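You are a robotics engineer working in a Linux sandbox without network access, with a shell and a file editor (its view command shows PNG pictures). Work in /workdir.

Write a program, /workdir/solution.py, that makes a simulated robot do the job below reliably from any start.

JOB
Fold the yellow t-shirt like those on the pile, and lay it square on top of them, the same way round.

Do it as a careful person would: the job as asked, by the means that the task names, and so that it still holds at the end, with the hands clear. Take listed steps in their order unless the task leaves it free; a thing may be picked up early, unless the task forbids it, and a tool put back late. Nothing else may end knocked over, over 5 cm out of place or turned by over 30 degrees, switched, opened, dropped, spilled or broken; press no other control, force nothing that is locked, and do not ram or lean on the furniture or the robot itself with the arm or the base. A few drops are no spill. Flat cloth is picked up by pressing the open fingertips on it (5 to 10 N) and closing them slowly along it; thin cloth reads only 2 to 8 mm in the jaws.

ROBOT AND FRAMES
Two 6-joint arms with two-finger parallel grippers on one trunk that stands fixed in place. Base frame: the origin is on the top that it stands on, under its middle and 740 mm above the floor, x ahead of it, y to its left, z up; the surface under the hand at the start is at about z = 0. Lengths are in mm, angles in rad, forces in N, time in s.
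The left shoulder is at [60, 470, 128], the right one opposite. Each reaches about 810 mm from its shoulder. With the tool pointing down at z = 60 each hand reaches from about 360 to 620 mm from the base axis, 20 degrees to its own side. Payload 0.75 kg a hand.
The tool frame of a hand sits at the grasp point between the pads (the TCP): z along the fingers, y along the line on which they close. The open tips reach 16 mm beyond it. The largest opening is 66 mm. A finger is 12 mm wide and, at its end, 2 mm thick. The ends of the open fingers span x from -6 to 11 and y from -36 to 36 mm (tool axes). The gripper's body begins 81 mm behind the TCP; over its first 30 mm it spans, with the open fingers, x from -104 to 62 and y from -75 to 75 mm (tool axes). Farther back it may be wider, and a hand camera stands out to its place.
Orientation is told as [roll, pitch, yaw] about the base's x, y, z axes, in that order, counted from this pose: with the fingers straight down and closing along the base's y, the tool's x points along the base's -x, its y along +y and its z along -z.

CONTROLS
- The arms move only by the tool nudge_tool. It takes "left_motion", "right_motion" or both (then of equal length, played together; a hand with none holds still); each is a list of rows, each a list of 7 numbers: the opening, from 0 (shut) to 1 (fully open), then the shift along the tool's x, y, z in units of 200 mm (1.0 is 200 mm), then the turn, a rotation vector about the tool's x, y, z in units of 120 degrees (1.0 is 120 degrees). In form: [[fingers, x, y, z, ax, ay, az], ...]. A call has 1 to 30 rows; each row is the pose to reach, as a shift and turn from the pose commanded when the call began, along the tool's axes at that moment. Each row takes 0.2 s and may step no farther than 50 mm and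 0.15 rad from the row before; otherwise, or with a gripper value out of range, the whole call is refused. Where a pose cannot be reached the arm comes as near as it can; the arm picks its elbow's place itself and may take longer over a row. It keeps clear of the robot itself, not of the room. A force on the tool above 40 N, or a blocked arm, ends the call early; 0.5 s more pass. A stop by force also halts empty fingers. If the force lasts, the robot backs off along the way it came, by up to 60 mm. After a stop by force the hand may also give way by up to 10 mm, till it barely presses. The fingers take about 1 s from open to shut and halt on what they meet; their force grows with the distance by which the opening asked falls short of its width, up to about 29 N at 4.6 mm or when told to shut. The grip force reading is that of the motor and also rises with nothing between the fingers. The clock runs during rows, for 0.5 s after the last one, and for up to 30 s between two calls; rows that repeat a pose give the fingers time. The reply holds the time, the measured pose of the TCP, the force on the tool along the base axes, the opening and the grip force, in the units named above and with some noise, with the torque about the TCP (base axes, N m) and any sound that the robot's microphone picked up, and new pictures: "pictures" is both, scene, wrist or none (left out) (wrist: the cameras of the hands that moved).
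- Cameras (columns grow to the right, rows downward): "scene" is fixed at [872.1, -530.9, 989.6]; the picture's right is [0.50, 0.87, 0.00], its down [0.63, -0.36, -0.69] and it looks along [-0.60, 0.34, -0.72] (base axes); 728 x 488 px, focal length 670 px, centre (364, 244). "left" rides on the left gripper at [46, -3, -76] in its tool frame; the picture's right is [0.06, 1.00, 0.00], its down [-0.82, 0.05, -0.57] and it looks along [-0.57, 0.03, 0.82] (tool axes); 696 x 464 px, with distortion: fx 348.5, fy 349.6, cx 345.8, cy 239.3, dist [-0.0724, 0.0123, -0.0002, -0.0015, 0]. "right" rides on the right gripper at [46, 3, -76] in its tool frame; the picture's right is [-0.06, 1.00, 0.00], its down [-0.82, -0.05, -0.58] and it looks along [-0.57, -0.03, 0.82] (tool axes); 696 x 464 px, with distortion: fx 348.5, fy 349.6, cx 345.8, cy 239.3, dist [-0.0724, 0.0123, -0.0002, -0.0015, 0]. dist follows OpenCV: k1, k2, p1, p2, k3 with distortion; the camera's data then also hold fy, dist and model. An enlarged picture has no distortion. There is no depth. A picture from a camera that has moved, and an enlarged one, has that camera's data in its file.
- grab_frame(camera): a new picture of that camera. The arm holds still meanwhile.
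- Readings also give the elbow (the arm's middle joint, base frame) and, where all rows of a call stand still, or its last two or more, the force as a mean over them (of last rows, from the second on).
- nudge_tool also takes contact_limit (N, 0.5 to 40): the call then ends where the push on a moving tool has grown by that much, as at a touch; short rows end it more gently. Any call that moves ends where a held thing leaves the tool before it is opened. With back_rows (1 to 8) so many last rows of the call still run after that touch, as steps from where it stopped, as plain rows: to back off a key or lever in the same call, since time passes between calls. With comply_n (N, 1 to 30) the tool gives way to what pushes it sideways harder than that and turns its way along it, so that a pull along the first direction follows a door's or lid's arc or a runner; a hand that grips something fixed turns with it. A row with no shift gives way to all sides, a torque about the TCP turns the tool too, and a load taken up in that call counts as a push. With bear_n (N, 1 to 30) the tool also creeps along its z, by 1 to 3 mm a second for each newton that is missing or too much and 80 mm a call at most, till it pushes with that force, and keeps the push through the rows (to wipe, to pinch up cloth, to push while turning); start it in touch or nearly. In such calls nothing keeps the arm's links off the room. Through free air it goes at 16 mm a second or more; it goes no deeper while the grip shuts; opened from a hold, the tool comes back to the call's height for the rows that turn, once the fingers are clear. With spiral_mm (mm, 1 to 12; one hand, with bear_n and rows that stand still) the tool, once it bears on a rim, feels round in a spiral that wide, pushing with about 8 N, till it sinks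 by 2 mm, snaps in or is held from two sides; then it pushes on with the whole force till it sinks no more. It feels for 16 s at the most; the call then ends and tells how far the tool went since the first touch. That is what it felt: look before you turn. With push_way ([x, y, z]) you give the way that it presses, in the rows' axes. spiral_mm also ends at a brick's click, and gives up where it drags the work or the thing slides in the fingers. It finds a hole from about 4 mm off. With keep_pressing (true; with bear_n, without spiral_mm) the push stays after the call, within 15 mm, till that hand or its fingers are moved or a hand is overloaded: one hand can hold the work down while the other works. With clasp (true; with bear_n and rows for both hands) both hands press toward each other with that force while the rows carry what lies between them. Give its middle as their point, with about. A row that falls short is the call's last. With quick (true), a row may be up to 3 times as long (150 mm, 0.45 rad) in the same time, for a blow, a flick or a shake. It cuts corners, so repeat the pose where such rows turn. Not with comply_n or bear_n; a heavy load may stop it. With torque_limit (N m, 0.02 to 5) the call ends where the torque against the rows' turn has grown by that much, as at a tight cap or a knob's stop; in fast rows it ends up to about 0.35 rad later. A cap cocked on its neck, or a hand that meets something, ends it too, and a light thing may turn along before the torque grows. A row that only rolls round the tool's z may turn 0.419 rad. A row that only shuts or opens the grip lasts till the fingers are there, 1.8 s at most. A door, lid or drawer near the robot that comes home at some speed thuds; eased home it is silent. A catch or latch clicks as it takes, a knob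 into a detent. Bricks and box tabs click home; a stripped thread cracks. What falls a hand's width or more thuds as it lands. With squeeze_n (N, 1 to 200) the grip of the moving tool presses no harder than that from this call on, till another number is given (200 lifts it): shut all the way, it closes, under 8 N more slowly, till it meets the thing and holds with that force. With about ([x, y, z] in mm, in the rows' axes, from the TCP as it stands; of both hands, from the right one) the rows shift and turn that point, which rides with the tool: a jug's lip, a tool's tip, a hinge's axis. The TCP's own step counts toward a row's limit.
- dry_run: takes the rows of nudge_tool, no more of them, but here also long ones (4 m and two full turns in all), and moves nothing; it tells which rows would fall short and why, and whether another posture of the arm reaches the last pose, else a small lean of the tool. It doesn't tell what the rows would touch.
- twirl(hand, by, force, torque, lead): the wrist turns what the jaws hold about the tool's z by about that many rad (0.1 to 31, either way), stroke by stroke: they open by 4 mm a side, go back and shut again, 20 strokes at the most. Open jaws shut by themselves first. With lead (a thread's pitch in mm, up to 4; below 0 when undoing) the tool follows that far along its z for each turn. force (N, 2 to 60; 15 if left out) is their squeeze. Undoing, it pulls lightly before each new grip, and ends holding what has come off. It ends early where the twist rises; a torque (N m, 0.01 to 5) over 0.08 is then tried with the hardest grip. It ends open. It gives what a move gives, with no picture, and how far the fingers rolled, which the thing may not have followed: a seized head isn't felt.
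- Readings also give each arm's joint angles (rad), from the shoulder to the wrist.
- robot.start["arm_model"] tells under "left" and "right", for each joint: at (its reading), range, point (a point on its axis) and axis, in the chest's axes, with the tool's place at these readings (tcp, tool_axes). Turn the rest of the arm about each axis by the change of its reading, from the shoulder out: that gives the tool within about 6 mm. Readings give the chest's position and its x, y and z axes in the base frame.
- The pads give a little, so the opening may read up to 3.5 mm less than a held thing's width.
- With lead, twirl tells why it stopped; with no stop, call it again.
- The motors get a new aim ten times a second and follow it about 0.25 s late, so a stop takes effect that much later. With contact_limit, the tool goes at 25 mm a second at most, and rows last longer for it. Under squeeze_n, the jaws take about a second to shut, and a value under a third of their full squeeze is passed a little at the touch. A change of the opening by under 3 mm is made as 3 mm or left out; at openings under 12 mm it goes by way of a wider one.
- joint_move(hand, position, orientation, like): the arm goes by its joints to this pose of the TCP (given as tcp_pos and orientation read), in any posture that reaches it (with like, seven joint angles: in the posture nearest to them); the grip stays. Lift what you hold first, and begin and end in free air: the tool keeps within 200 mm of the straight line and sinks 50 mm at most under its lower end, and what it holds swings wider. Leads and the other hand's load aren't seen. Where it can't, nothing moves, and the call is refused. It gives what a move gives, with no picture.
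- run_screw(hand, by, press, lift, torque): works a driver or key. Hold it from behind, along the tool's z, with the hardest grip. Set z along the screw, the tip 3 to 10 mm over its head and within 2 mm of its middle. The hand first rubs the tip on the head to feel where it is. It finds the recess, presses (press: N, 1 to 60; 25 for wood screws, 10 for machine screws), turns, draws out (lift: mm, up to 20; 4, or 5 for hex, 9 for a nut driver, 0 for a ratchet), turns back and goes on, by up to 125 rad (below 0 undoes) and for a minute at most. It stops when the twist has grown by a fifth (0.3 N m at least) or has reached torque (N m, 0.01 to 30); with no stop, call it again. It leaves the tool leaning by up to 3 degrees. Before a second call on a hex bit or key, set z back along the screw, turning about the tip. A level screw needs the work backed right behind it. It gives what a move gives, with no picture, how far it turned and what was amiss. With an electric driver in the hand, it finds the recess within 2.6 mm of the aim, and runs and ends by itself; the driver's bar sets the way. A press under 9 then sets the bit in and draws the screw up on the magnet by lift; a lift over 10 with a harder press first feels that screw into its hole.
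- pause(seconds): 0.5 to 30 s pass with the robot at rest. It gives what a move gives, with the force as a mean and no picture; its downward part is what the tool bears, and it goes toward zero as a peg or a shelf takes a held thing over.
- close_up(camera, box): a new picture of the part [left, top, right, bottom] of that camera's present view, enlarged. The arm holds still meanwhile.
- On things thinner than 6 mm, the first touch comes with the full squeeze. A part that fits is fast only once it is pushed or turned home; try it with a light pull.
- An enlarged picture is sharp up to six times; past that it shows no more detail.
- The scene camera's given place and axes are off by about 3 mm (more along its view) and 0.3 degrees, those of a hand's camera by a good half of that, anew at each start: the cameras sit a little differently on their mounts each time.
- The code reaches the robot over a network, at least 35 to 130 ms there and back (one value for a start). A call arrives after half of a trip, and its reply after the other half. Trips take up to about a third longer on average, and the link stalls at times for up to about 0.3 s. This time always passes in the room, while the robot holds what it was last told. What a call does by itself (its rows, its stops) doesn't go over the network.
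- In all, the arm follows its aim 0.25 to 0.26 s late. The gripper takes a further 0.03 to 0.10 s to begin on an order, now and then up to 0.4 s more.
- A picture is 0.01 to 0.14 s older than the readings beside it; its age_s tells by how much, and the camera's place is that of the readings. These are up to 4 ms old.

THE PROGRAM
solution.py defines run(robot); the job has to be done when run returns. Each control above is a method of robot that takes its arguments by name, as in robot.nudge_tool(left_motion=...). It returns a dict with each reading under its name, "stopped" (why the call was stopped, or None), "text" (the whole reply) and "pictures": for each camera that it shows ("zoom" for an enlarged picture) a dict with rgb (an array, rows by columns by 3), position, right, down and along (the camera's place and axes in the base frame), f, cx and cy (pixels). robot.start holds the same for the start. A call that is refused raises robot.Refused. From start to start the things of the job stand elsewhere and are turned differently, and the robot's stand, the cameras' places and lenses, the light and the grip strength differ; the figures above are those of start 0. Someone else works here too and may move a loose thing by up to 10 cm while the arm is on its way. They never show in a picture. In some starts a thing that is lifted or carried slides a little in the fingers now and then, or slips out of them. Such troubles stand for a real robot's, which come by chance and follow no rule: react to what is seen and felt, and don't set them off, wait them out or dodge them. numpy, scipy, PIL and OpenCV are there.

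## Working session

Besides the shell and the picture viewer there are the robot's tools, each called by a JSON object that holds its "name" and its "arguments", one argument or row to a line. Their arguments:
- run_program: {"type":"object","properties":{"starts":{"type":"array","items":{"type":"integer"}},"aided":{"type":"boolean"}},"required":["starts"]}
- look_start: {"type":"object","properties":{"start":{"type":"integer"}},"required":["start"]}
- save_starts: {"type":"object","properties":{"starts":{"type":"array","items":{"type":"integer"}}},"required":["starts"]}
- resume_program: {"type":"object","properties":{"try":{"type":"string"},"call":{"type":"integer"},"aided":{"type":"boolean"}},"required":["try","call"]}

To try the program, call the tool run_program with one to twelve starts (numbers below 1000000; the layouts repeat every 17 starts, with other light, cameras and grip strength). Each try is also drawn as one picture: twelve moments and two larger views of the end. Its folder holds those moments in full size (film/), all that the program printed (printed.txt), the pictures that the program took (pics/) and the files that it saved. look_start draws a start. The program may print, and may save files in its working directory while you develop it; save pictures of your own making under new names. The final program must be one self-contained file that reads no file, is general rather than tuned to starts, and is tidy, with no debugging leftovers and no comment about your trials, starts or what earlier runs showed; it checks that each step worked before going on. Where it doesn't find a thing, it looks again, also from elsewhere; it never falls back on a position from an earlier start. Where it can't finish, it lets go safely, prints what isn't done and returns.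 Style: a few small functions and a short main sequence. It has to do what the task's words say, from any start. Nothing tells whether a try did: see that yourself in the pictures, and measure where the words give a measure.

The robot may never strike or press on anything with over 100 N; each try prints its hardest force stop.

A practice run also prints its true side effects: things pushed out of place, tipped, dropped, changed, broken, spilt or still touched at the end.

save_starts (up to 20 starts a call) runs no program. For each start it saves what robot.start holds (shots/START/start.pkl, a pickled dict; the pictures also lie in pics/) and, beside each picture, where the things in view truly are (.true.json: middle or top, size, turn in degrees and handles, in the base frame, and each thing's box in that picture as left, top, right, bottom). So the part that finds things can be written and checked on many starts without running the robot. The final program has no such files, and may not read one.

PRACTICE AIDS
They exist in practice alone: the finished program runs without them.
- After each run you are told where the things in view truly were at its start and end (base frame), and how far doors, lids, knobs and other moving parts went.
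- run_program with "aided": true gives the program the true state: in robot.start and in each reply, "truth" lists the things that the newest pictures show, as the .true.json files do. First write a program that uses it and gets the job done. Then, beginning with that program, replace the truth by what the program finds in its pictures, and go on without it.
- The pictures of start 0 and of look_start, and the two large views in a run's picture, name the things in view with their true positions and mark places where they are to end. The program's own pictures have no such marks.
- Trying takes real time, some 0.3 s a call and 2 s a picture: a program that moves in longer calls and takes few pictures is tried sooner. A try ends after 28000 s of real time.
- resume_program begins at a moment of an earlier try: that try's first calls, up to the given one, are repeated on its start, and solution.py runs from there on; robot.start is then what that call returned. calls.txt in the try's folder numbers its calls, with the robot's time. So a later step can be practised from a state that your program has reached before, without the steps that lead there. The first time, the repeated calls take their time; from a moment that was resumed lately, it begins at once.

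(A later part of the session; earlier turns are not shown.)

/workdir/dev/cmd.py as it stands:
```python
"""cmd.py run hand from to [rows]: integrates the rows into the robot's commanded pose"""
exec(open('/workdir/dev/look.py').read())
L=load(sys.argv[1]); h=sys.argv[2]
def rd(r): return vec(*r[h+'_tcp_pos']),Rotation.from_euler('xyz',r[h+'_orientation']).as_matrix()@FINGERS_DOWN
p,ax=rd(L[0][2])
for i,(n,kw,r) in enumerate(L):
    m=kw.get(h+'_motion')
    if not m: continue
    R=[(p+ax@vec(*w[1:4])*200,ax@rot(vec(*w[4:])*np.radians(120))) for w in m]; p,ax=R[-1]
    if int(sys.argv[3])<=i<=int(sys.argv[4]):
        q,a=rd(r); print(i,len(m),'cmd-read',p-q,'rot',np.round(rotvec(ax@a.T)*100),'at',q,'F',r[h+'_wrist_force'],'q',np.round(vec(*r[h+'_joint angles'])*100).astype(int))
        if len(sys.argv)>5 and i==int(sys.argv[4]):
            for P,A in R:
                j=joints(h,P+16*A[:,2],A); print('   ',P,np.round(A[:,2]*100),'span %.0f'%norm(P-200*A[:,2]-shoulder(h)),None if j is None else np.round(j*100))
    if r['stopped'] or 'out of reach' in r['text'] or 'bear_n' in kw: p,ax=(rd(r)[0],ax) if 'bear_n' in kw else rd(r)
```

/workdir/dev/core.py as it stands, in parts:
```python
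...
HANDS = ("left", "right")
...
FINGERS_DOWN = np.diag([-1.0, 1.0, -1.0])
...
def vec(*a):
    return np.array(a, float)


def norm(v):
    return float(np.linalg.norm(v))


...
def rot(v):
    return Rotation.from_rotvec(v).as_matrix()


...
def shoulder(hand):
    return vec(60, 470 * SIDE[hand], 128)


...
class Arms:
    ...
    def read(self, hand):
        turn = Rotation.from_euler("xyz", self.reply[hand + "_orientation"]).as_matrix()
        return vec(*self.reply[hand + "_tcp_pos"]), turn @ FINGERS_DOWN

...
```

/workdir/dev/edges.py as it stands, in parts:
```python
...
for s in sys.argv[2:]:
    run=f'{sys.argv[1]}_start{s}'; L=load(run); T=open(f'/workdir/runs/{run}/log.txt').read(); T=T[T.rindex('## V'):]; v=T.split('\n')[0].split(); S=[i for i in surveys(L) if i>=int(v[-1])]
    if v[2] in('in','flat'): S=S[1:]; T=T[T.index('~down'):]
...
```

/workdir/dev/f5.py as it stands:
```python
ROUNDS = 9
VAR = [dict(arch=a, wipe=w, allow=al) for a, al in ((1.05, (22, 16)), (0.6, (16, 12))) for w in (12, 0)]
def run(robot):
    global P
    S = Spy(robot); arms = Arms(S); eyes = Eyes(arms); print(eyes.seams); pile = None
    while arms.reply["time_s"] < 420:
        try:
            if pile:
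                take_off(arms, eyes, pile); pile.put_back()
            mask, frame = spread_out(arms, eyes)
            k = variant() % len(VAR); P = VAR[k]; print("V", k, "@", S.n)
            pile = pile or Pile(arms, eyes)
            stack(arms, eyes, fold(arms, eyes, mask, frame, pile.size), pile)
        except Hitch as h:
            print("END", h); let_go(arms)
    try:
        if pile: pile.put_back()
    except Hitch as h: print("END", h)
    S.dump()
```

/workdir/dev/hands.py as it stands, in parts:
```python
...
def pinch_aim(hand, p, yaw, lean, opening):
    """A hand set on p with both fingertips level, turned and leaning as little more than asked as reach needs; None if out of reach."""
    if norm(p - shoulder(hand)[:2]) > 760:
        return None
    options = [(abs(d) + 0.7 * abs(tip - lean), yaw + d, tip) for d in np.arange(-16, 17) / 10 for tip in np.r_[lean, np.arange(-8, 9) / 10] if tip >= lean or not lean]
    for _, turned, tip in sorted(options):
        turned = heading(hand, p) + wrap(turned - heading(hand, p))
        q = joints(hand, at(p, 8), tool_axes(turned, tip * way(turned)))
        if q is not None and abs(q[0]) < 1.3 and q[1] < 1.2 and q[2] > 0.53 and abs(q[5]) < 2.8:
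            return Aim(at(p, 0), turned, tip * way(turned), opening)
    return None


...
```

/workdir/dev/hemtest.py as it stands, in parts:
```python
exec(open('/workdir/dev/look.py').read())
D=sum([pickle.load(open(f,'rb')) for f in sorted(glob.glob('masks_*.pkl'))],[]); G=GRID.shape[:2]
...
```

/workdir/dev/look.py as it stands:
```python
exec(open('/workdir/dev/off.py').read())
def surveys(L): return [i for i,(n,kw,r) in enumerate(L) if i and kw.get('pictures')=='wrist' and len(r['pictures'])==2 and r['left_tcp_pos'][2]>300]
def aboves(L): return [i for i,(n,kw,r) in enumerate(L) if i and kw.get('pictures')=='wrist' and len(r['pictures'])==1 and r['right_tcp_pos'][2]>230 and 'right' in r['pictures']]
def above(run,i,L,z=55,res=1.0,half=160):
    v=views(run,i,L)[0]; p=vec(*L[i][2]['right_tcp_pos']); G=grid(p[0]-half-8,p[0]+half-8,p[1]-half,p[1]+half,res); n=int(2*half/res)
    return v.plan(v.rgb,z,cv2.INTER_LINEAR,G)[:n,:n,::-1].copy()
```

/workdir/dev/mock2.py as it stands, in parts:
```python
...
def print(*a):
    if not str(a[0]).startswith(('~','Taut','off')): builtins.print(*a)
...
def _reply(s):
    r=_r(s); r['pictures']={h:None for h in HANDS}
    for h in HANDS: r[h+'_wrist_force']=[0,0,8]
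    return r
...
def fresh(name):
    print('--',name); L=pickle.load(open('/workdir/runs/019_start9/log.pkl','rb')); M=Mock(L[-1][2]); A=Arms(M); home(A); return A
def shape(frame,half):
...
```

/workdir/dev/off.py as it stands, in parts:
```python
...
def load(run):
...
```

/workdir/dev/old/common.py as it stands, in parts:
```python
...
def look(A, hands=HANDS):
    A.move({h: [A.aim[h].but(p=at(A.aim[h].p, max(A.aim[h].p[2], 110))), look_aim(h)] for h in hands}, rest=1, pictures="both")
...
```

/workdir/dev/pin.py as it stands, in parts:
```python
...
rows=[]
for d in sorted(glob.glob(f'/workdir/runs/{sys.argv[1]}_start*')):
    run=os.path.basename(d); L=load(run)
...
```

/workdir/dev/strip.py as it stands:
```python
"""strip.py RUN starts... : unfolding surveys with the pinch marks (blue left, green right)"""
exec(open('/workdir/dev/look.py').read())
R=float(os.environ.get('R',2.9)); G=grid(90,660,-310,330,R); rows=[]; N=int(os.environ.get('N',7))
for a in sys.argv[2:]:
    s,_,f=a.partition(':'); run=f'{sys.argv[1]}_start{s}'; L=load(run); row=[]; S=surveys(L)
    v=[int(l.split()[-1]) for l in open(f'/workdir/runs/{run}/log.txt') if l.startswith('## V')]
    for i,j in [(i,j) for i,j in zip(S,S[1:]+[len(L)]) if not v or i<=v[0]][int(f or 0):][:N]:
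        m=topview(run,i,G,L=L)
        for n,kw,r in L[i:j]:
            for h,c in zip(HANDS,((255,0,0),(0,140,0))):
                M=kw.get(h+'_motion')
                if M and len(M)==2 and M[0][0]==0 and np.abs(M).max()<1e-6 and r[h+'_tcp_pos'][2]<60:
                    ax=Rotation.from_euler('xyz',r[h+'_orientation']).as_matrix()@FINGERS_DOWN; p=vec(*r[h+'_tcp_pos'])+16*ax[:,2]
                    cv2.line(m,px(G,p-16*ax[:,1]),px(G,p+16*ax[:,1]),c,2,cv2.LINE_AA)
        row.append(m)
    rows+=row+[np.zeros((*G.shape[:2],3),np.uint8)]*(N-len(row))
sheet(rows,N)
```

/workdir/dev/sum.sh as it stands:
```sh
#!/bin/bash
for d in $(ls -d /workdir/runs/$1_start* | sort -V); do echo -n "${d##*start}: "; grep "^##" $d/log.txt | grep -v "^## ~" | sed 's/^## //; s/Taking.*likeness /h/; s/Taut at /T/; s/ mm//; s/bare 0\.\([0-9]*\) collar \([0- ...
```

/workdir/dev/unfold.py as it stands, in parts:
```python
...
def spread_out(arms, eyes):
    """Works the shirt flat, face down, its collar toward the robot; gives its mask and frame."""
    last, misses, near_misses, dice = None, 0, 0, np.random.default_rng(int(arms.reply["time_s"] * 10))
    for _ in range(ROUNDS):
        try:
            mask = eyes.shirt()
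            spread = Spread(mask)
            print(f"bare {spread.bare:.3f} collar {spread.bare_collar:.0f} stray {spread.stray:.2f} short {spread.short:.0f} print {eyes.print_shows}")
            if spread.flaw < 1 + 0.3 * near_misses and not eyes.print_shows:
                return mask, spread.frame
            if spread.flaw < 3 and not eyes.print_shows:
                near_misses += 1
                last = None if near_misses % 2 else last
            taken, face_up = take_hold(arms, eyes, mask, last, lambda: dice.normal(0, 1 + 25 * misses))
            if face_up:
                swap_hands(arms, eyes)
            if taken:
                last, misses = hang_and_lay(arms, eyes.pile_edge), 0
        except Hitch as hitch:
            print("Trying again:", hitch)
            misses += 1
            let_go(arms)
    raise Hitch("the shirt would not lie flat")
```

{"name": "run_program", "arguments": {
  "starts": [200,201,202,203,204,205,206,207,208,209,210,211],
  "aided": true
}}

```text
start 200: the program ran to its end; ended at 482 s after 187 calls; force stops 1, the hardest at 40 N; side effects: none; picture: runs/035_start200/film.png
truly, at the start (base frame, mm): yellow t-shirt middle [367.0, -168.0, 22.0], its own corners (two of the hem, then the upper outer ends) [[326.0, -206.0, 3.0], [369.0, -161.0, 2.0], [417.0, -217.0, 1.0], [289.0, -73.0, 2.0]], the middle of its top edge [399.0, -121.0, 2.0], 21% lying open; folded green t-shirt middle [321.0, -485.0, 31.0], turned -89.0 degrees; wicker basket middle [590.0, 380.0, 35.0], turned -6.0 degrees
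truly, at the end (base frame, mm): yellow t-shirt middle [300.0, -157.0, 12.0], its own corners (two of the hem, then the upper outer ends) [[208.0, -49.0, 14.0], [247.0, -253.0, 6.0], [275.0, -387.0, 5.0], [262.0, 35.0, 3.0]], the middle of its top edge [172.0, -157.0, 3.0], 48% lying open; folded green t-shirt middle [331.0, -476.0, 31.0], turned -95.0 degrees; folded white t-shirt middle [329.0, -484.0, 10.0], turned -93.0 degrees; wicker basket middle [590.0, 380.0, 35.0], turned -6.0 degrees

start 201: the program ran to its end; ended at 470 s after 185 calls; force stops 6, the hardest at 53 N; side effects: none; picture: runs/035_start201/film.png
truly, at the start (base frame, mm): yellow t-shirt middle [329.0, -153.0, 22.0], its own corners (two of the hem, then the upper outer ends) [[278.0, -175.0, 3.0], [334.0, -148.0, 2.0], [360.0, -216.0, 1.0], [289.0, -37.0, 2.0]], the middle of its top edge [376.0, -119.0, 2.0], 22% lying open; folded green t-shirt middle [321.0, -485.0, 31.0], turned -89.0 degrees; wicker basket middle [590.0, 380.0, 35.0], turned -6.0 degrees; folded white t-shirt middle [320.0, -493.0, 10.0], turned -91.0 degrees
truly, at the end (base frame, mm): yellow t-shirt middle [284.0, 43.0, 17.0], its own corners (two of the hem, then the upper outer ends) [[213.0, 52.0, 3.0], [178.0, 54.0, 8.0], [292.0, 42.0, 7.0], [218.0, 72.0, 20.0]], the middle of its top edge [173.0, 45.0, 2.0], 26% lying open; folded green t-shirt middle [320.0, -494.0, 31.0], turned -90.0 degrees; folded white t-shirt middle [319.0, -501.0, 10.0], turned -93.0 degrees

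start 202: the program ran to its end; ended at 529 s after 208 calls; force stops 4, the hardest at 40 N; side effects: none; picture: runs/035_start202/film.png
truly, at the start (base frame, mm): yellow t-shirt middle [313.0, 64.0, 22.0], its own corners (two of the hem, then the upper outer ends) [[261.0, 43.0, 3.0], [318.0, 69.0, 2.0], [342.0, 0.0, 1.0], [276.0, 181.0, 2.0]], the middle of its top edge [361.0, 96.0, 2.0], 22% lying open; folded green t-shirt middle [321.0, -335.0, 31.0], turned -89.0 degrees; folded white t-shirt middle [320.0, -343.0, 10.0], turned -91.0 degrees; wicker basket middle [590.0, 530.0, 35.0], turned -6.0 degrees
truly, at the end (base frame, mm): yellow t-shirt middle [324.0, -2.0, 17.0], its own corners (two of the hem, then the upper outer ends) [[239.0, 49.0, 60.0], [292.0, -21.0, 28.0], [321.0, -55.0, 22.0], [326.0, 60.0, 21.0]], the middle of its top edge [211.0, -6.0, 2.0], 26% lying open; folded green t-shirt middle [324.0, -332.0, 31.0], turned -86.0 degrees; folded white t-shirt middle [326.0, -336.0, 10.0], turned -88.0 degrees

start 203: the program ran to its end; ended at 552 s after 207 calls; force stops 1, the hardest at 43 N; side effects: none; picture: runs/035_start203/film.png
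truly, at the start (base frame, mm): yellow t-shirt middle [386.0, -5.0, 22.0], its own corners (two of the hem, then the upper outer ends) [[334.0, -25.0, 3.0], [391.0, 0.0, 2.0], [415.0, -69.0, 1.0], [350.0, 112.0, 2.0]], the middle of its top edge [434.0, 27.0, 2.0], 22% lying open; folded green t-shirt middle [321.0, -335.0, 31.0], turned -89.0 degrees; folded white t-shirt middle [320.0, -343.0, 10.0], turned -91.0 degrees
truly, at the end (base frame, mm): yellow t-shirt middle [304.0, -335.0, 54.0], its own corners (two of the hem, then the upper outer ends) [[336.0, -290.0, 55.0], [395.0, -392.0, 45.0], [374.0, -336.0, 50.0], [333.0, -205.0, 4.0]], the middle of its top edge [438.0, -383.0, 38.0], 31% lying open; folded green t-shirt middle [322.0, -337.0, 31.0], turned -90.0 degrees; folded white t-shirt middle [321.0, -341.0, 10.0], turned -92.0 degrees

start 204: the program ran to its end; ended at 596 s after 228 calls; force stops 3, the hardest at 40 N; side effects: none; picture: runs/035_start204/film.png
truly, at the start (base frame, mm): yellow t-shirt middle [262.0, -155.0, 22.0], its own corners (two of the hem, then the upper outer ends) [[236.0, -204.0, 3.0], [261.0, -148.0, 2.0], [325.0, -184.0, 1.0], [156.0, -91.0, 2.0]], the middle of its top edge [276.0, -99.0, 2.0], 22% lying open; folded green t-shirt middle [321.0, -485.0, 31.0], turned -89.0 degrees; folded white t-shirt middle [320.0, -493.0, 10.0], turned -91.0 degrees; wicker basket middle [590.0, 380.0, 35.0], turned -6.0 degrees
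truly, at the end (base frame, mm): yellow t-shirt middle [327.0, -487.0, 51.0], its own corners (two of the hem, then the upper outer ends) [[359.0, -397.0, 2.0], [375.0, -519.0, 56.0], [384.0, -601.0, 68.0], [355.0, -370.0, 1.0]], the middle of its top edge [466.0, -479.0, 42.0], 34% lying open; folded green t-shirt middle [348.0, -503.0, 31.0], turned -84.0 degrees; folded white t-shirt middle [349.0, -498.0, 10.0], turned -86.0 degrees

start 205: the program crashed; ended at 311 s after 116 calls; force stops 1, the hardest at 42 N; side effects: child tee is still touched; picture: runs/035_start205/film.png
truly, at the start (base frame, mm): yellow t-shirt middle [349.0, 70.0, 22.0], its own corners (two of the hem, then the upper outer ends) [[330.0, 18.0, 3.0], [348.0, 77.0, 2.0], [416.0, 49.0, 1.0], [237.0, 121.0, 2.0]], the middle of its top edge [357.0, 127.0, 2.0], 22% lying open; folded green t-shirt middle [371.0, -285.0, 31.0], turned -89.0 degrees; folded white t-shirt middle [370.0, -293.0, 10.0], turned -91.0 degrees
truly, at the end (base frame, mm): yellow t-shirt middle [407.0, 115.0, 8.0], its own corners (two of the hem, then the upper outer ends) [[250.0, 47.0, 21.0], [159.0, 177.0, 2.0], [398.0, 286.0, 3.0], [561.0, 93.0, 24.0]], the middle of its top edge [584.0, 158.0, 2.0], 69% lying open; wicker basket middle [640.0, 580.0, 35.0], turned -6.0 degrees; folded green t-shirt middle [371.0, -285.0, 31.0], turned -89.0 degrees
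Traceback (most recent call last):
  File "solution.py", line 1079, in run
    stack(arms, eyes, fold(arms, eyes, mask, frame, pile.size), pile)
                      ~~~~^^^^^^^^^^^^^^^^^^^^^^^^^^^^^^^^^^^^
  File "solution.py", line 914, in fold
    fold_side(arms, mask, frame, hand, size[1], hand == "left")
    ~~~~~~~~~^^^^^^^^^^^^^^^^^^^^^^^^^^^^^^^^^^^^^^^^^^^^^^^^^^
  File "solution.py", line 871, in fold_side
    x, y = frame.local(arms.tips(hand)[:2] - shifts[hand]) * flip
                                             ~~~~~~^^^^^^
KeyError: 'right'

start 206: the program ran to its end; ended at 692 s after 258 calls; force stops 0; side effects: none; picture: runs/035_start206/film.png
truly, at the start (base frame, mm): yellow t-shirt middle [309.0, -148.0, 22.0], its own corners (two of the hem, then the upper outer ends) [[260.0, -175.0, 3.0], [313.0, -142.0, 2.0], [346.0, -208.0, 1.0], [258.0, -36.0, 2.0]], the middle of its top edge [353.0, -110.0, 2.0], 22% lying open; folded green t-shirt middle [321.0, -485.0, 31.0], turned -89.0 degrees; folded white t-shirt middle [320.0, -493.0, 10.0], turned -91.0 degrees
truly, at the end (base frame, mm): yellow t-shirt middle [486.0, -7.0, 6.0], its own corners (two of the hem, then the upper outer ends) [[288.0, -165.0, 3.0], [302.0, 125.0, 11.0], [563.0, 216.0, 9.0], [548.0, -247.0, 2.0]], the middle of its top edge [487.0, 0.0, 6.0], 69% lying open; wicker basket middle [596.0, 389.0, 35.0], turned -4.0 degrees; folded green t-shirt middle [321.0, -485.0, 31.0], turned -96.0 degrees; folded white t-shirt middle [319.0, -496.0, 10.0], turned -97.0 degrees

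start 207: the program crashed; ended at 180 s after 70 calls; force stops 0; side effects: child tee is still touched; picture: runs/035_start207/film.png
truly, at the start (base frame, mm): yellow t-shirt middle [286.0, -7.0, 22.0], its own corners (two of the hem, then the upper outer ends) [[253.0, -51.0, 3.0], [287.0, 0.0, 2.0], [344.0, -47.0, 1.0], [194.0, 74.0, 2.0]], the middle of its top edge [310.0, 45.0, 2.0], 22% lying open; folded green t-shirt middle [321.0, -335.0, 31.0], turned -89.0 degrees; folded white t-shirt middle [320.0, -343.0, 10.0], turned -91.0 degrees
truly, at the end (base frame, mm): yellow t-shirt middle [359.0, 22.0, 9.0], its own corners (two of the hem, then the upper outer ends) [[582.0, 113.0, 5.0], [574.0, -65.0, 11.0], [302.0, -72.0, 34.0], [222.0, 102.0, 24.0]], the middle of its top edge [166.0, 9.0, 4.0], 64% lying open; wicker basket middle [590.0, 530.0, 35.0], turned -6.0 degrees; folded green t-shirt middle [321.0, -335.0, 31.0], turned -89.0 degrees; folded white t-shirt middle [320.0, -343.0, 10.0], turned -91.0 degrees
Traceback (most recent call last):
  File "solution.py", line 1079, in run
    stack(arms, eyes, fold(arms, eyes, mask, frame, pile.size), pile)
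                      ~~~~^^^^^^^^^^^^^^^^^^^^^^^^^^^^^^^^^^^^
  File "solution.py", line 914, in fold
    fold_side(arms, mask, frame, hand, size[1], hand == "left")
    ~~~~~~~~~^^^^^^^^^^^^^^^^^^^^^^^^^^^^^^^^^^^^^^^^^^^^^^^^^^
  File "solution.py", line 871, in fold_side
    x, y = frame.local(arms.tips(hand)[:2] - shifts[hand]) * flip
                                             ~~~~~~^^^^^^
KeyError: 'right'

start 208: the program ran to its end; ended at 766 s after 285 calls; force stops 4, the hardest at 49 N; side effects: none; picture: runs/035_start208/film.png
truly, at the start (base frame, mm): yellow t-shirt middle [271.0, -46.0, 22.0], its own corners (two of the hem, then the upper outer ends) [[220.0, -70.0, 3.0], [275.0, -40.0, 2.0], [304.0, -108.0, 1.0], [227.0, 69.0, 2.0]], the middle of its top edge [317.0, -11.0, 2.0], 22% lying open; folded green t-shirt middle [321.0, -385.0, 31.0], turned -89.0 degrees; folded white t-shirt middle [320.0, -393.0, 10.0], turned -91.0 degrees
truly, at the end (base frame, mm): yellow t-shirt middle [391.0, -4.0, 5.0], its own corners (two of the hem, then the upper outer ends) [[579.0, 171.0, 21.0], [589.0, -102.0, 15.0], [272.0, -182.0, 11.0], [261.0, 218.0, 11.0]], the middle of its top edge [197.0, -30.0, 2.0], 90% lying open; wicker basket middle [590.0, 480.0, 35.0], turned -6.0 degrees

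start 209: the program crashed; ended at 289 s after 105 calls; force stops 0; side effects: child tee is still touched; picture: runs/035_start209/film.png
truly, at the start (base frame, mm): yellow t-shirt middle [363.0, -119.0, 22.0], its own corners (two of the hem, then the upper outer ends) [[333.0, -166.0, 3.0], [363.0, -112.0, 2.0], [424.0, -153.0, 1.0], [264.0, -46.0, 2.0]], the middle of its top edge [383.0, -64.0, 2.0], 22% lying open; folded green t-shirt middle [321.0, -485.0, 31.0], turned -89.0 degrees; folded white t-shirt middle [320.0, -493.0, 10.0], turned -91.0 degrees; wicker basket middle [590.0, 380.0, 35.0], turned -6.0 degrees
truly, at the end (base frame, mm): yellow t-shirt middle [349.0, 0.0, 8.0], its own corners (two of the hem, then the upper outer ends) [[570.0, 131.0, 2.0], [553.0, -120.0, 2.0], [200.0, -119.0, 12.0], [286.0, 136.0, 1.0]], the middle of its top edge [166.0, 10.0, 2.0], 79% lying open; folded green t-shirt middle [321.0, -485.0, 31.0], turned -89.0 degrees; folded white t-shirt middle [320.0, -493.0, 10.0], turned -91.0 degrees
Traceback (most recent call last):
  File "solution.py", line 1079, in run
    stack(arms, eyes, fold(arms, eyes, mask, frame, pile.size), pile)
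                      ~~~~^^^^^^^^^^^^^^^^^^^^^^^^^^^^^^^^^^^^
  File "solution.py", line 914, in fold
    fold_side(arms, mask, frame, hand, size[1], hand == "left")
    ~~~~~~~~~^^^^^^^^^^^^^^^^^^^^^^^^^^^^^^^^^^^^^^^^^^^^^^^^^^
  File "solution.py", line 871, in fold_side
    x, y = frame.local(arms.tips(hand)[:2] - shifts[hand]) * flip
                                             ~~~~~~^^^^^^
KeyError: 'left'

start 210: the program ran to its end; ended at 442 s after 153 calls; force stops 0; side effects: none; picture: runs/035_start210/film.png
truly, at the start (base frame, mm): yellow t-shirt middle [347.0, 53.0, 22.0], its own corners (two of the hem, then the upper outer ends) [[308.0, 13.0, 3.0], [349.0, 60.0, 2.0], [400.0, 7.0, 1.0], [266.0, 145.0, 2.0]], the middle of its top edge [378.0, 102.0, 2.0], 22% lying open; folded green t-shirt middle [321.0, -335.0, 31.0], turned -89.0 degrees; folded white t-shirt middle [320.0, -343.0, 10.0], turned -91.0 degrees; wicker basket middle [590.0, 530.0, 35.0], turned -6.0 degrees
truly, at the end (base frame, mm): yellow t-shirt middle [453.0, 6.0, 9.0], its own corners (two of the hem, then the upper outer ends) [[278.0, -191.0, 2.0], [255.0, 90.0, 2.0], [473.0, 228.0, 13.0], [589.0, -107.0, 30.0]], the middle of its top edge [528.0, 46.0, 6.0], 74% lying open; folded green t-shirt middle [321.0, -335.0, 31.0], turned -89.0 degrees; folded white t-shirt middle [320.0, -343.0, 10.0], turned -91.0 degrees; wicker basket middle [590.0, 530.0, 35.0], turned -6.0 degrees

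start 211: the program ran to its end; ended at 565 s after 201 calls; force stops 0; side effects: none; picture: runs/035_start211/film.png
truly, at the start (base frame, mm): yellow t-shirt middle [311.0, -46.0, 22.0], its own corners (two of the hem, then the upper outer ends) [[278.0, -91.0, 3.0], [311.0, -39.0, 2.0], [369.0, -84.0, 1.0], [216.0, 33.0, 2.0]], the middle of its top edge [333.0, 7.0, 2.0], 21% lying open; folded green t-shirt middle [321.0, -335.0, 31.0], turned -89.0 degrees; folded white t-shirt middle [320.0, -343.0, 10.0], turned -91.0 degrees
truly, at the end (base frame, mm): yellow t-shirt middle [311.0, -377.0, 52.0], its own corners (two of the hem, then the upper outer ends) [[399.0, -380.0, 43.0], [378.0, -454.0, 49.0], [322.0, -452.0, 3.0], [212.0, -260.0, 37.0]], the middle of its top edge [403.0, -364.0, 46.0], 26% lying open; folded green t-shirt middle [321.0, -338.0, 31.0], turned -91.0 degrees; folded white t-shirt middle [320.0, -346.0, 10.0], turned -94.0 degrees
```

```bash
cd /workdir/dev
cat > sum.py <<'EOF'
"""sum.py RUN [starts]: one line per start"""
import sys,glob,re,os
for d in sorted(glob.glob(f'/workdir/runs/{sys.argv[1]}_start*'),key=lambda d:int(d.split('start')[-1])):
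    s=d.split('start')[-1]
    if sys.argv[2:] and s not in sys.argv[2:]: continue
    out=[]; n=0
    for l in open(d+'/log.txt'):
        if re.match(r'\d+ ',l): n=int(l.split()[0]); continue
        if not l.startswith('## ') or l[3] in '~[': continue
        l=l[3:].strip()
        m=re.match(r'bare (\S+) collar (\d+) stray (\S+) short (\d+) print (.)',l)
        if m: f=max(float(m[1])/.012,int(m[2])/20,float(m[3])/.01,int(m[4])/22); out.append(f"|{f:.1f}"*(f<5)+"|"*(f>=5)+"p"*(m[5]=='T')); continue
        l=re.sub(r'Taking.*likeness (\d)\.(\d)\d',r'h\1\2',l); l=re.sub(r'Taut at (\d+) mm',r'T\1',l); l=l.replace('Trying again: ',f'!{n}:').replace('END ',f'END{n}:').replace('miss left','mL').replace('miss right','mR')
        l=re.sub(r'stopped in row \d+ \((.).*?\): the (force|held|arm).*',r'\2-\1',l); l=re.sub(r'(strip|parcel|top) \[.*?\] ',r'\1',l); l=re.sub(r'\.(?=[ \]])','',l); l=re.sub(r' +',' ',l).replace('[ ','[').replace(' @ ','@')
        out.append(l[:48])
    print(s+':',' '.join(out).replace('| ','|').replace(' T','T'))
EOF
python3 sum.py 035
```

```text
200: |h00 mRT371 |2.0p h10T297 |1.0 h10 mL rightT296 |0.5 V 0@56 strip[426 194] 0.09 0.99 13 n2 parcel[216 207] 0.1 0.95 9 n-4 top[222 218] 0.09 0.96 9 n44 off [2 10] -0.02 |h00T340 |p h05T297 |0.6 V 2@146 strip[419 209] -0.03 0.86 31 n-23 parcel[236 228] 0.61 0.86 12 ninf END180:force-l While opening the hands: a hand fell short
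201: |h00 !3:force-r |h00T166 |h00T408 |h00T374 |p h09T314 |0.5 V 2@57 strip[424 171] -0.05 0.97 23 n25 END78:force-r |h00T483 |h00T340 |p h10T291 |0.8 V 1@123 mR strip[424 190] -0.1 0.97 9 ninf mR parcel[216 206] -0.09 0.96 10 n-14 While pushing the pile: force-r While pushing the pile: force-r While pushing the pile: force-r While pushing the pile: force-r END178:the pile does not slide to where it is pu
202: |h00 mRT178 |p h05T453 |h00T227 |p h00T352 |h02T401 |p h00T324 |h00T484 |h00T487 |h09UT320 END134:the shirt would not lie flat |1.1 h09 mL !147:held-l |1.2 V 0@150 strip[403 189] 0.1 0.95 17 n24 mL right parcel[215 191] 0.12 0.97 8 n17 While pushing the pile: force-r While pushing the pile: force-r While pushing the pile: force-r While pushing the pile: force-r END201:the pile does not slide to where it is pu
203: |h00T196 |p h04T462 |h00T488 |h08U !44:force-l |h08UT306 |0.2p h09UT291 |0.4 V 2@93 END104:a hand fell short |h05T271 !117:a hand fell short |h07T344 |3.0p h07T305 |1.4 h08T327 |0.8 V 3@159 strip[408 172] -0.02 0.95 13 n30 parcel[200 202] 0.0 0.92 7 n21 top[224 210] 0.09 0.92 15 ninf off [1 4] -0.03
204: |h00 !3:force-r |h00 !8:force-r |h00 !13:force-r |h00T306 |p h03T347 |h09UT310 |0.7 V 3@67 strip[417 181] 0.12 0.98 19 n2 parcel[216 187] 0.16 0.98 9 n-5 mL top[222 199] 0.1 0.96 16 n8 off [-7 -1] -0.07 |h04 !136:held-l |p h00T428 |p h06T277 |1.8 h10T308 |0.8 V 1@179 strip[404 198] 0.0 0.91 18 ninf parcel[217 247] 0.02 0.9 15 ninf top[239 214] 0.14 0.91 15 n-3 off [-3 -2] -0.07
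205: |h00T383 |h00T363 |p h04T274 |3.3 h00T400 |h00T223 |h03T255 |2.1 h04T313 |1.4 h10U !94:force-l |1.5 V 3@97 mL
206: |h00 mR mRT183 |p h00T322 |h09UT306 |1.5 h09T321 |0.5 V 0@69 strip[411 181] 0.14 0.97 14 n25 parcel[214 188] 0.16 0.98 8 n22 top[219 190] 0.0 0.98 13 n14 off [-9 6] -0.05 |p h00T288 |h05T481 |h04 mLT315 |h00T237 |p h03T324 |h09T284 |3.2p h00T192 |h00T424 |p h00T480 END256:the shirt would not lie flat
207: |h00T383 |h00T374 |p h09T316 |1.4 h09T328 |1.2 V 1@58
208: |h00T207 |p h00 !16:force-r |p h00 !22:force-l |p h00T411 |p h04T317 |3.6 h10UT293 |1.2 h07T326 |1.2 V 1@85 strip[392 198] 0.0 0.98 21 ninf parcel[203 215] 0.03 0.94 15 n-43 top[209 217] 0.14 0.95 13 n-22 off [-15 0] 0.02 |h00T331 |3.2 h01T325 |0.9p h09UT291 |1.6 h05 mR !208:a hand fell short |h05T425 |h06U !229:force-l |h07U !235:force-l |h06UT317 |0.4p h06UT318 END283:the shirt would not lie flat
209: |h00 mL rightT243 |h00 !25:held-r |h03T436 |h00T353 |p h09T329 |1.5 h10 !78:the cloth slipped from a hand |h07 !85:a hand fell short While opening the hands: a hand fell short |h09T293 |1.2 V 0@101
210: |h00 mRT340 |p h07 mR !34:the cloth slipped from a hand |h00T300 |p h00T365 |h09U mRT333 |2.6 h05T340 |2.5 h05UT314 |h10U !137:the cloth slipped from a hand |h03T282 END151:the shirt would not lie flat
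211: |h00T383 |h00 !23:held-l |h00T267 |h03 !43:the cloth slipped from a hand |h04T441 |p h00T339 |h00T493 |h00T340 |h00T451 END111:the shirt would not lie flat |h00T354 |h09UT259 |0.5 V 2@151 strip[414 194] 0.0 0.97 23 n-6 parcel[211 229] 0.1 0.94 19 ninf top[188 233] 0.12 0.84 10 ninf off [-7 -15] 0.03
```

```bash
cd /workdir/dev; cat > stops.py <<'EOF'
"""stops.py RUN: the commanded row at each force stop or shortfall"""
exec(open('/workdir/dev/look.py').read())
import re
for d in sorted(glob.glob(f'/workdir/runs/{sys.argv[1]}_start*')):
    L=pickle.load(open(d+'/log.pkl','rb'))
    def rd(r,h): return vec(*r[h+'_tcp_pos']),Rotation.from_euler('xyz',r[h+'_orientation']).as_matrix()@FINGERS_DOWN
    C={h:rd(L[0][2],h) for h in HANDS}
    for i,(n,kw,r) in enumerate(L):
        R={h:[(C[h][0]+C[h][1]@vec(*w[1:4])*200,C[h][1]@rot(vec(*w[4:])*np.radians(120))) for w in kw[h+'_motion']] for h in HANDS if h+'_motion' in kw}
        bad=[l for l in r['text'].split('\n') if 'out of reach' in l]; st=r.get('stopped')
        for h in R: C[h]=rd(r,h) if bad or st else (rd(r,h)[0],R[h][-1][1]) if 'bear_n' in kw else R[h][-1]
        if bad or st and 'held' not in st:
            t=bad[0] if bad else st; h='left' if 'left' in t[:40] else 'right'; k=int(re.search(r'row (\d+)',t)[1]); P,A=R[h][k-1]; o=HANDS[h=='left']
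            print(d[-3:],i,h[0],f'{k}/{len(R[h])}','tips',(P+16*A[:,2]).round().astype(int),'z',(A[:,2]*10).round().astype(int),'q',(vec(*r[h+'_joint angles'])[[0,1,3,4,5,6]]*10).round().astype(int),'other',rd(r,o)[0].round().astype(int),re.sub(r'.*\(row \d+: ','',t)[:50] if bad else 'F%s'%vec(*r[h+'_wrist_force']).round().astype(int))
EOF
python3 stops.py 035 | sed 's/  */ /g; s/\[ /[/g'
```

```text
200 180 l 4/4 tips [314 138 -14] z [4 -5 -8] q [9 1 24 28 2 -29] other [416 10 16] F[1 0 0]
200 182 l 2/5 tips [322 146 53] z [4 -6 -7] q [9 0 24 18 1 -20] other [414 8 48] the arm can't take that pose from this posture; sh
201 3 r 3/3 tips [387 -203 -11] z [-2 3 -9] q [5 4 17 4 11 -20] other [283 -68 24] F[-5 -4 8]
201 78 r 4/4 tips [542 -42 -20] z [1 6 -8] q [5 8 11 6 8 -12] other [557 70 19] F[8 4 4]
201 161 r 21/22 tips [318 -304 0] z [0 4 -9] q [1 0 24 6 8 -18] other [181 198 408] F[2 0 2]
201 166 r 6/6 tips [316 -293 6] z [0 4 -9] q [2 0 24 6 7 -17] other [181 198 408] F[1 0 -1]
201 171 r 5/5 tips [318 -293 5] z [0 4 -9] q [2 0 24 6 8 -18] other [181 198 408] F[-2 -1 6]
201 176 r 4/5 tips [315 -308 4] z [0 4 -9] q [1 0 24 6 7 -18] other [181 198 408] F[2 1 1]
202 185 r 6/9 tips [321 -378 2] z [0 4 -9] q [-1 0 24 6 8 -21] other [181 200 408] F[1 1 0]
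202 190 r 7/8 tips [324 -347 4] z [0 4 -9] q [0 0 23 5 8 -20] other [181 201 408] F[-3 2 2]
202 195 r 6/6 tips [321 -331 4] z [0 4 -9] q [1 0 23 5 8 -20] other [181 201 408] F[-3 2 2]
202 200 r 5/5 tips [320 -331 4] z [0 4 -9] q [1 0 24 6 8 -19] other [181 201 408] F[-3 2 3]
203 44 l 4/4 tips [275 166 -21] z [0 0 -10] q [9 3 20 0 9 -6] other [296 -119 18] F[0 1 4]
203 104 r 8/14 tips [338 -116 300] z [-1 0 -10] q [8 6 4 1 22 7] other [212 104 310] joint 5 at its end (1 is at the shoulder); short b
203 117 r 9/11 tips [114 -119 467] z [-1 4 -9] q [13 2 3 2 22 -2] other [114 157 488] joint 5 at its end (1 is at the shoulder); short b
204 3 r 3/3 tips [201 -213 -12] z [2 3 -9] q [11 -1 26 -4 3 7] other [324 -77 12] F[0 -1 4]
204 8 r 4/4 tips [199 -198 -12] z [3 3 -9] q [12 -1 25 -7 3 11] other [326 -81 13] F[0 -2 4]
204 13 r 4/4 tips [274 -227 -10] z [1 4 -9] q [7 0 25 10 3 -14] other [316 -74 12] F[-2 -2 2]
205 94 l 4/4 tips [156 172 -19] z [0 0 -10] q [12 1 22 0 8 -1] other [240 -80 18] F[-1 1 6]
208 16 r 4/4 tips [144 -74 -22] z [0 4 -9] q [13 2 22 3 4 -5] other [243 93 22] F[0 0 4]
208 22 l 1/2 tips [250 100 -14] z [-1 -2 -10] q [10 3 19 3 8 -13] other [159 -82 19] F[1 -2 2]
208 208 r 12/13 tips [399 -127 446] z [4 4 -8] q [7 4 2 0 19 -8] other [396 171 445] the arm is stretched; short by 33.0 mm and 0.087 r
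208 229 l 1/2 tips [265 169 -17] z [0 0 -10] q [10 2 20 0 9 -6] other [274 -110 18] F[-2 3 0]
208 235 l 1/2 tips [278 169 -12] z [0 0 -10] q [9 3 20 0 9 -6] other [285 -115 18] F[1 -1 4]
209 85 r 2/4 tips [256 -102 -5] z [0 0 -10] q [11 3 18 0 10 9] other [506 -65 21] the arm would meet the other arm; short by 13.0 mm
209 87 l 3/5 tips [517 -68 76] z [7 -2 -7] q [10 11 6 -7 10 -21] other [264 -112 80] the arm would meet the other arm; short by 14.0 mm
```

```bash
cd /workdir/dev; python3 cmd.py 035_start208 left 227 229 | cut -c1-150; python3 cmd.py 035_start203 left 43 44| cut -c1-150;  python3 cmd.py 035_start204 right 2 3| cut -c1-150; python3 cmd.py 035_start201 right 159 161| cut -c1-150; cat > /tmp/a.py <<'EOF'
exec(open('/workdir/dev/look.py').read())
rows=[]; push=[]
for d in sorted(glob.glob('/workdir/runs/03[15]_start*')):
    L=pickle.load(open(d+'/log.pkl','rb'))
    def rd(r,h): return vec(*r[h+'_tcp_pos']),Rotation.from_euler('xyz',r[h+'_orientation']).as_matrix()@FINGERS_DOWN
    C={h:rd(L[0][2],h) for h in HANDS}; lag={}
    for i,(n,kw,r) in enumerate(L):
        bad='out of reach' in r['text'] or r.get('stopped')
        for h in HANDS:
            if h+'_motion' not in kw: continue
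            w=kw[h+'_motion'][-1]; R=(C[h][0]+C[h][1]@vec(*w[1:4])*200,C[h][1]@rot(vec(*w[4:])*np.radians(120))); p,a=rd(r,h); t=p+16*a[:,2]; ct=R[0]+16*R[1][:,2]
            if i and L[i-1][1].get('pictures')=='wrist' and L[i-1][2][h+'_tcp_pos'][2]<75 and w[0]>0 and h in lag: rows.append((norm(t[:2]-shoulder(h)[:2]),lag[h],ct[2],t[2],r[h+'_wrist_force'][2],bool(bad)))
            lag[h]=ct[2]-t[2]
            C[h]=rd(r,h) if bad else (p,R[1]) if 'bear_n' in kw else R
R=np.array(rows,float)
for a,b in ((200,330),(330,400),(400,470),(470,540),(540,610),(610,780)):
    s=R[(R[:,0]>a)&(R[:,0]<=b)]; g=s[s[:,5]==0]; print(a,len(s),'stops',int(s[:,5].sum()),*[f'{n} {np.percentile(g[:,k],(10,50,90)).round().astype(int)}' for k,n in ((1,'hoverlag'),(2,'cmd'),(3,'read'),(4,'F'))])
EOF
python3 /tmp/a.py
```

```text
227 13 cmd-read [-8.6  4.5 -8.3] rot [ 2.  3. -1.] at [280.8 157.8  54.3] F [-0.1, -0.9, 2.6] q [ 96  20   0 191  -1  99 -62]
228 3 cmd-read [-10.9   6.3 -18.7] rot [3. 4. 0.] at [276.3 163.1  17.4] F [-4.8, 8.4, 33.8] q [ 96  25   0 200  -1  85 -63]
229 2 cmd-read [ -7.4   6.  -19. ] rot [3. 3. 0.] at [272.8 163.4  17.7] F [-2.5, 2.8, 0.2] q [ 97  25   0 200  -1  86 -63]
43 13 cmd-read [ -0.4  -1.5 -11.6] rot [1. 0. 0.] at [279.4 173.9  59.7] F [0.2, -0.9, 2.6] q [ 93  17   0 194   0 102 -60]
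44 4 cmd-read [ -4.5  -2.7 -23. ] rot [2. 1. 0.] at [279.2 168.2  18.4] F [0.3, 0.8, 4.2] q [ 94  25   0 198   0  88 -58]
2 18 cmd-read [-2.6 -0.3 -3. ] rot [0. 1. 0.] at [ 205.2 -224.2   52.6] F [-0.6, -0.1, 2.7] q [111 -24   0 253 -21  50  40]
3 3 cmd-read [-12.1 -10.9 -22.4] rot [-7.  4.  2.] at [ 209.6 -206.2   25.3] F [0.1, -1.0, 4.3] q [113 -12   0 256 -41  29  65]
159 16 cmd-read [ 1.4  6.  -8.8] rot [-1.  1.  1.] at [ 311.8 -622.2   49. ] F [0.7, -1.9, 2.0] q [ -74   15    0  208   32  122 -249]
160 1 cmd-read [-0.4  5.9 -6.9] rot [-1.  1.  1.] at [ 319.  -618.4   22.8] F [0.9, -1.9, 3.4] q [ -72   22    0  209   34  113 -250]
161 22 cmd-read [-6.1 62.4 -8.2] rot [0. 0. 4.] at [ 323.8 -357.7   22.7] F [2.2, 0.3, 1.8] q [  13    0    0  240   58   76 -185]
200 4 stops 3 hoverlag [-10 -10 -10] cmd [-19 -19 -19] read [1 1 1] F [29 29 29]
330 51 stops 2 hoverlag [-13  -9  -4] cmd [-22 -18 -13] read [1 2 4] F [21 25 32]
400 98 stops 7 hoverlag [-12  -9  -5] cmd [-21 -18 -14] read [1 2 5] F [17 21 24]
470 76 stops 0 hoverlag [-13 -10  -5] cmd [-21 -16 -14] read [ 1  4 11] F [13 17 22]
540 131 stops 3 hoverlag [-11  -8  -4] cmd [-20 -16 -13] read [0 2 5] F [11 14 17]
610 172 stops 5 hoverlag [-12  -8  -2] cmd [-20 -16 -11] read [ 1  5 12] F [ 8 12 16]
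```

```bash
cd /workdir/dev
sed -i 's/if not v or i<=v\[0\]\]/if os.environ.get("A") or not v or i<=v[0]]/' strip.py; rm -f /tmp/m.png; N=9 R=3.5 python3 strip.py 035 202 203 205 207 208 210 211
```

```text
(no output)
```

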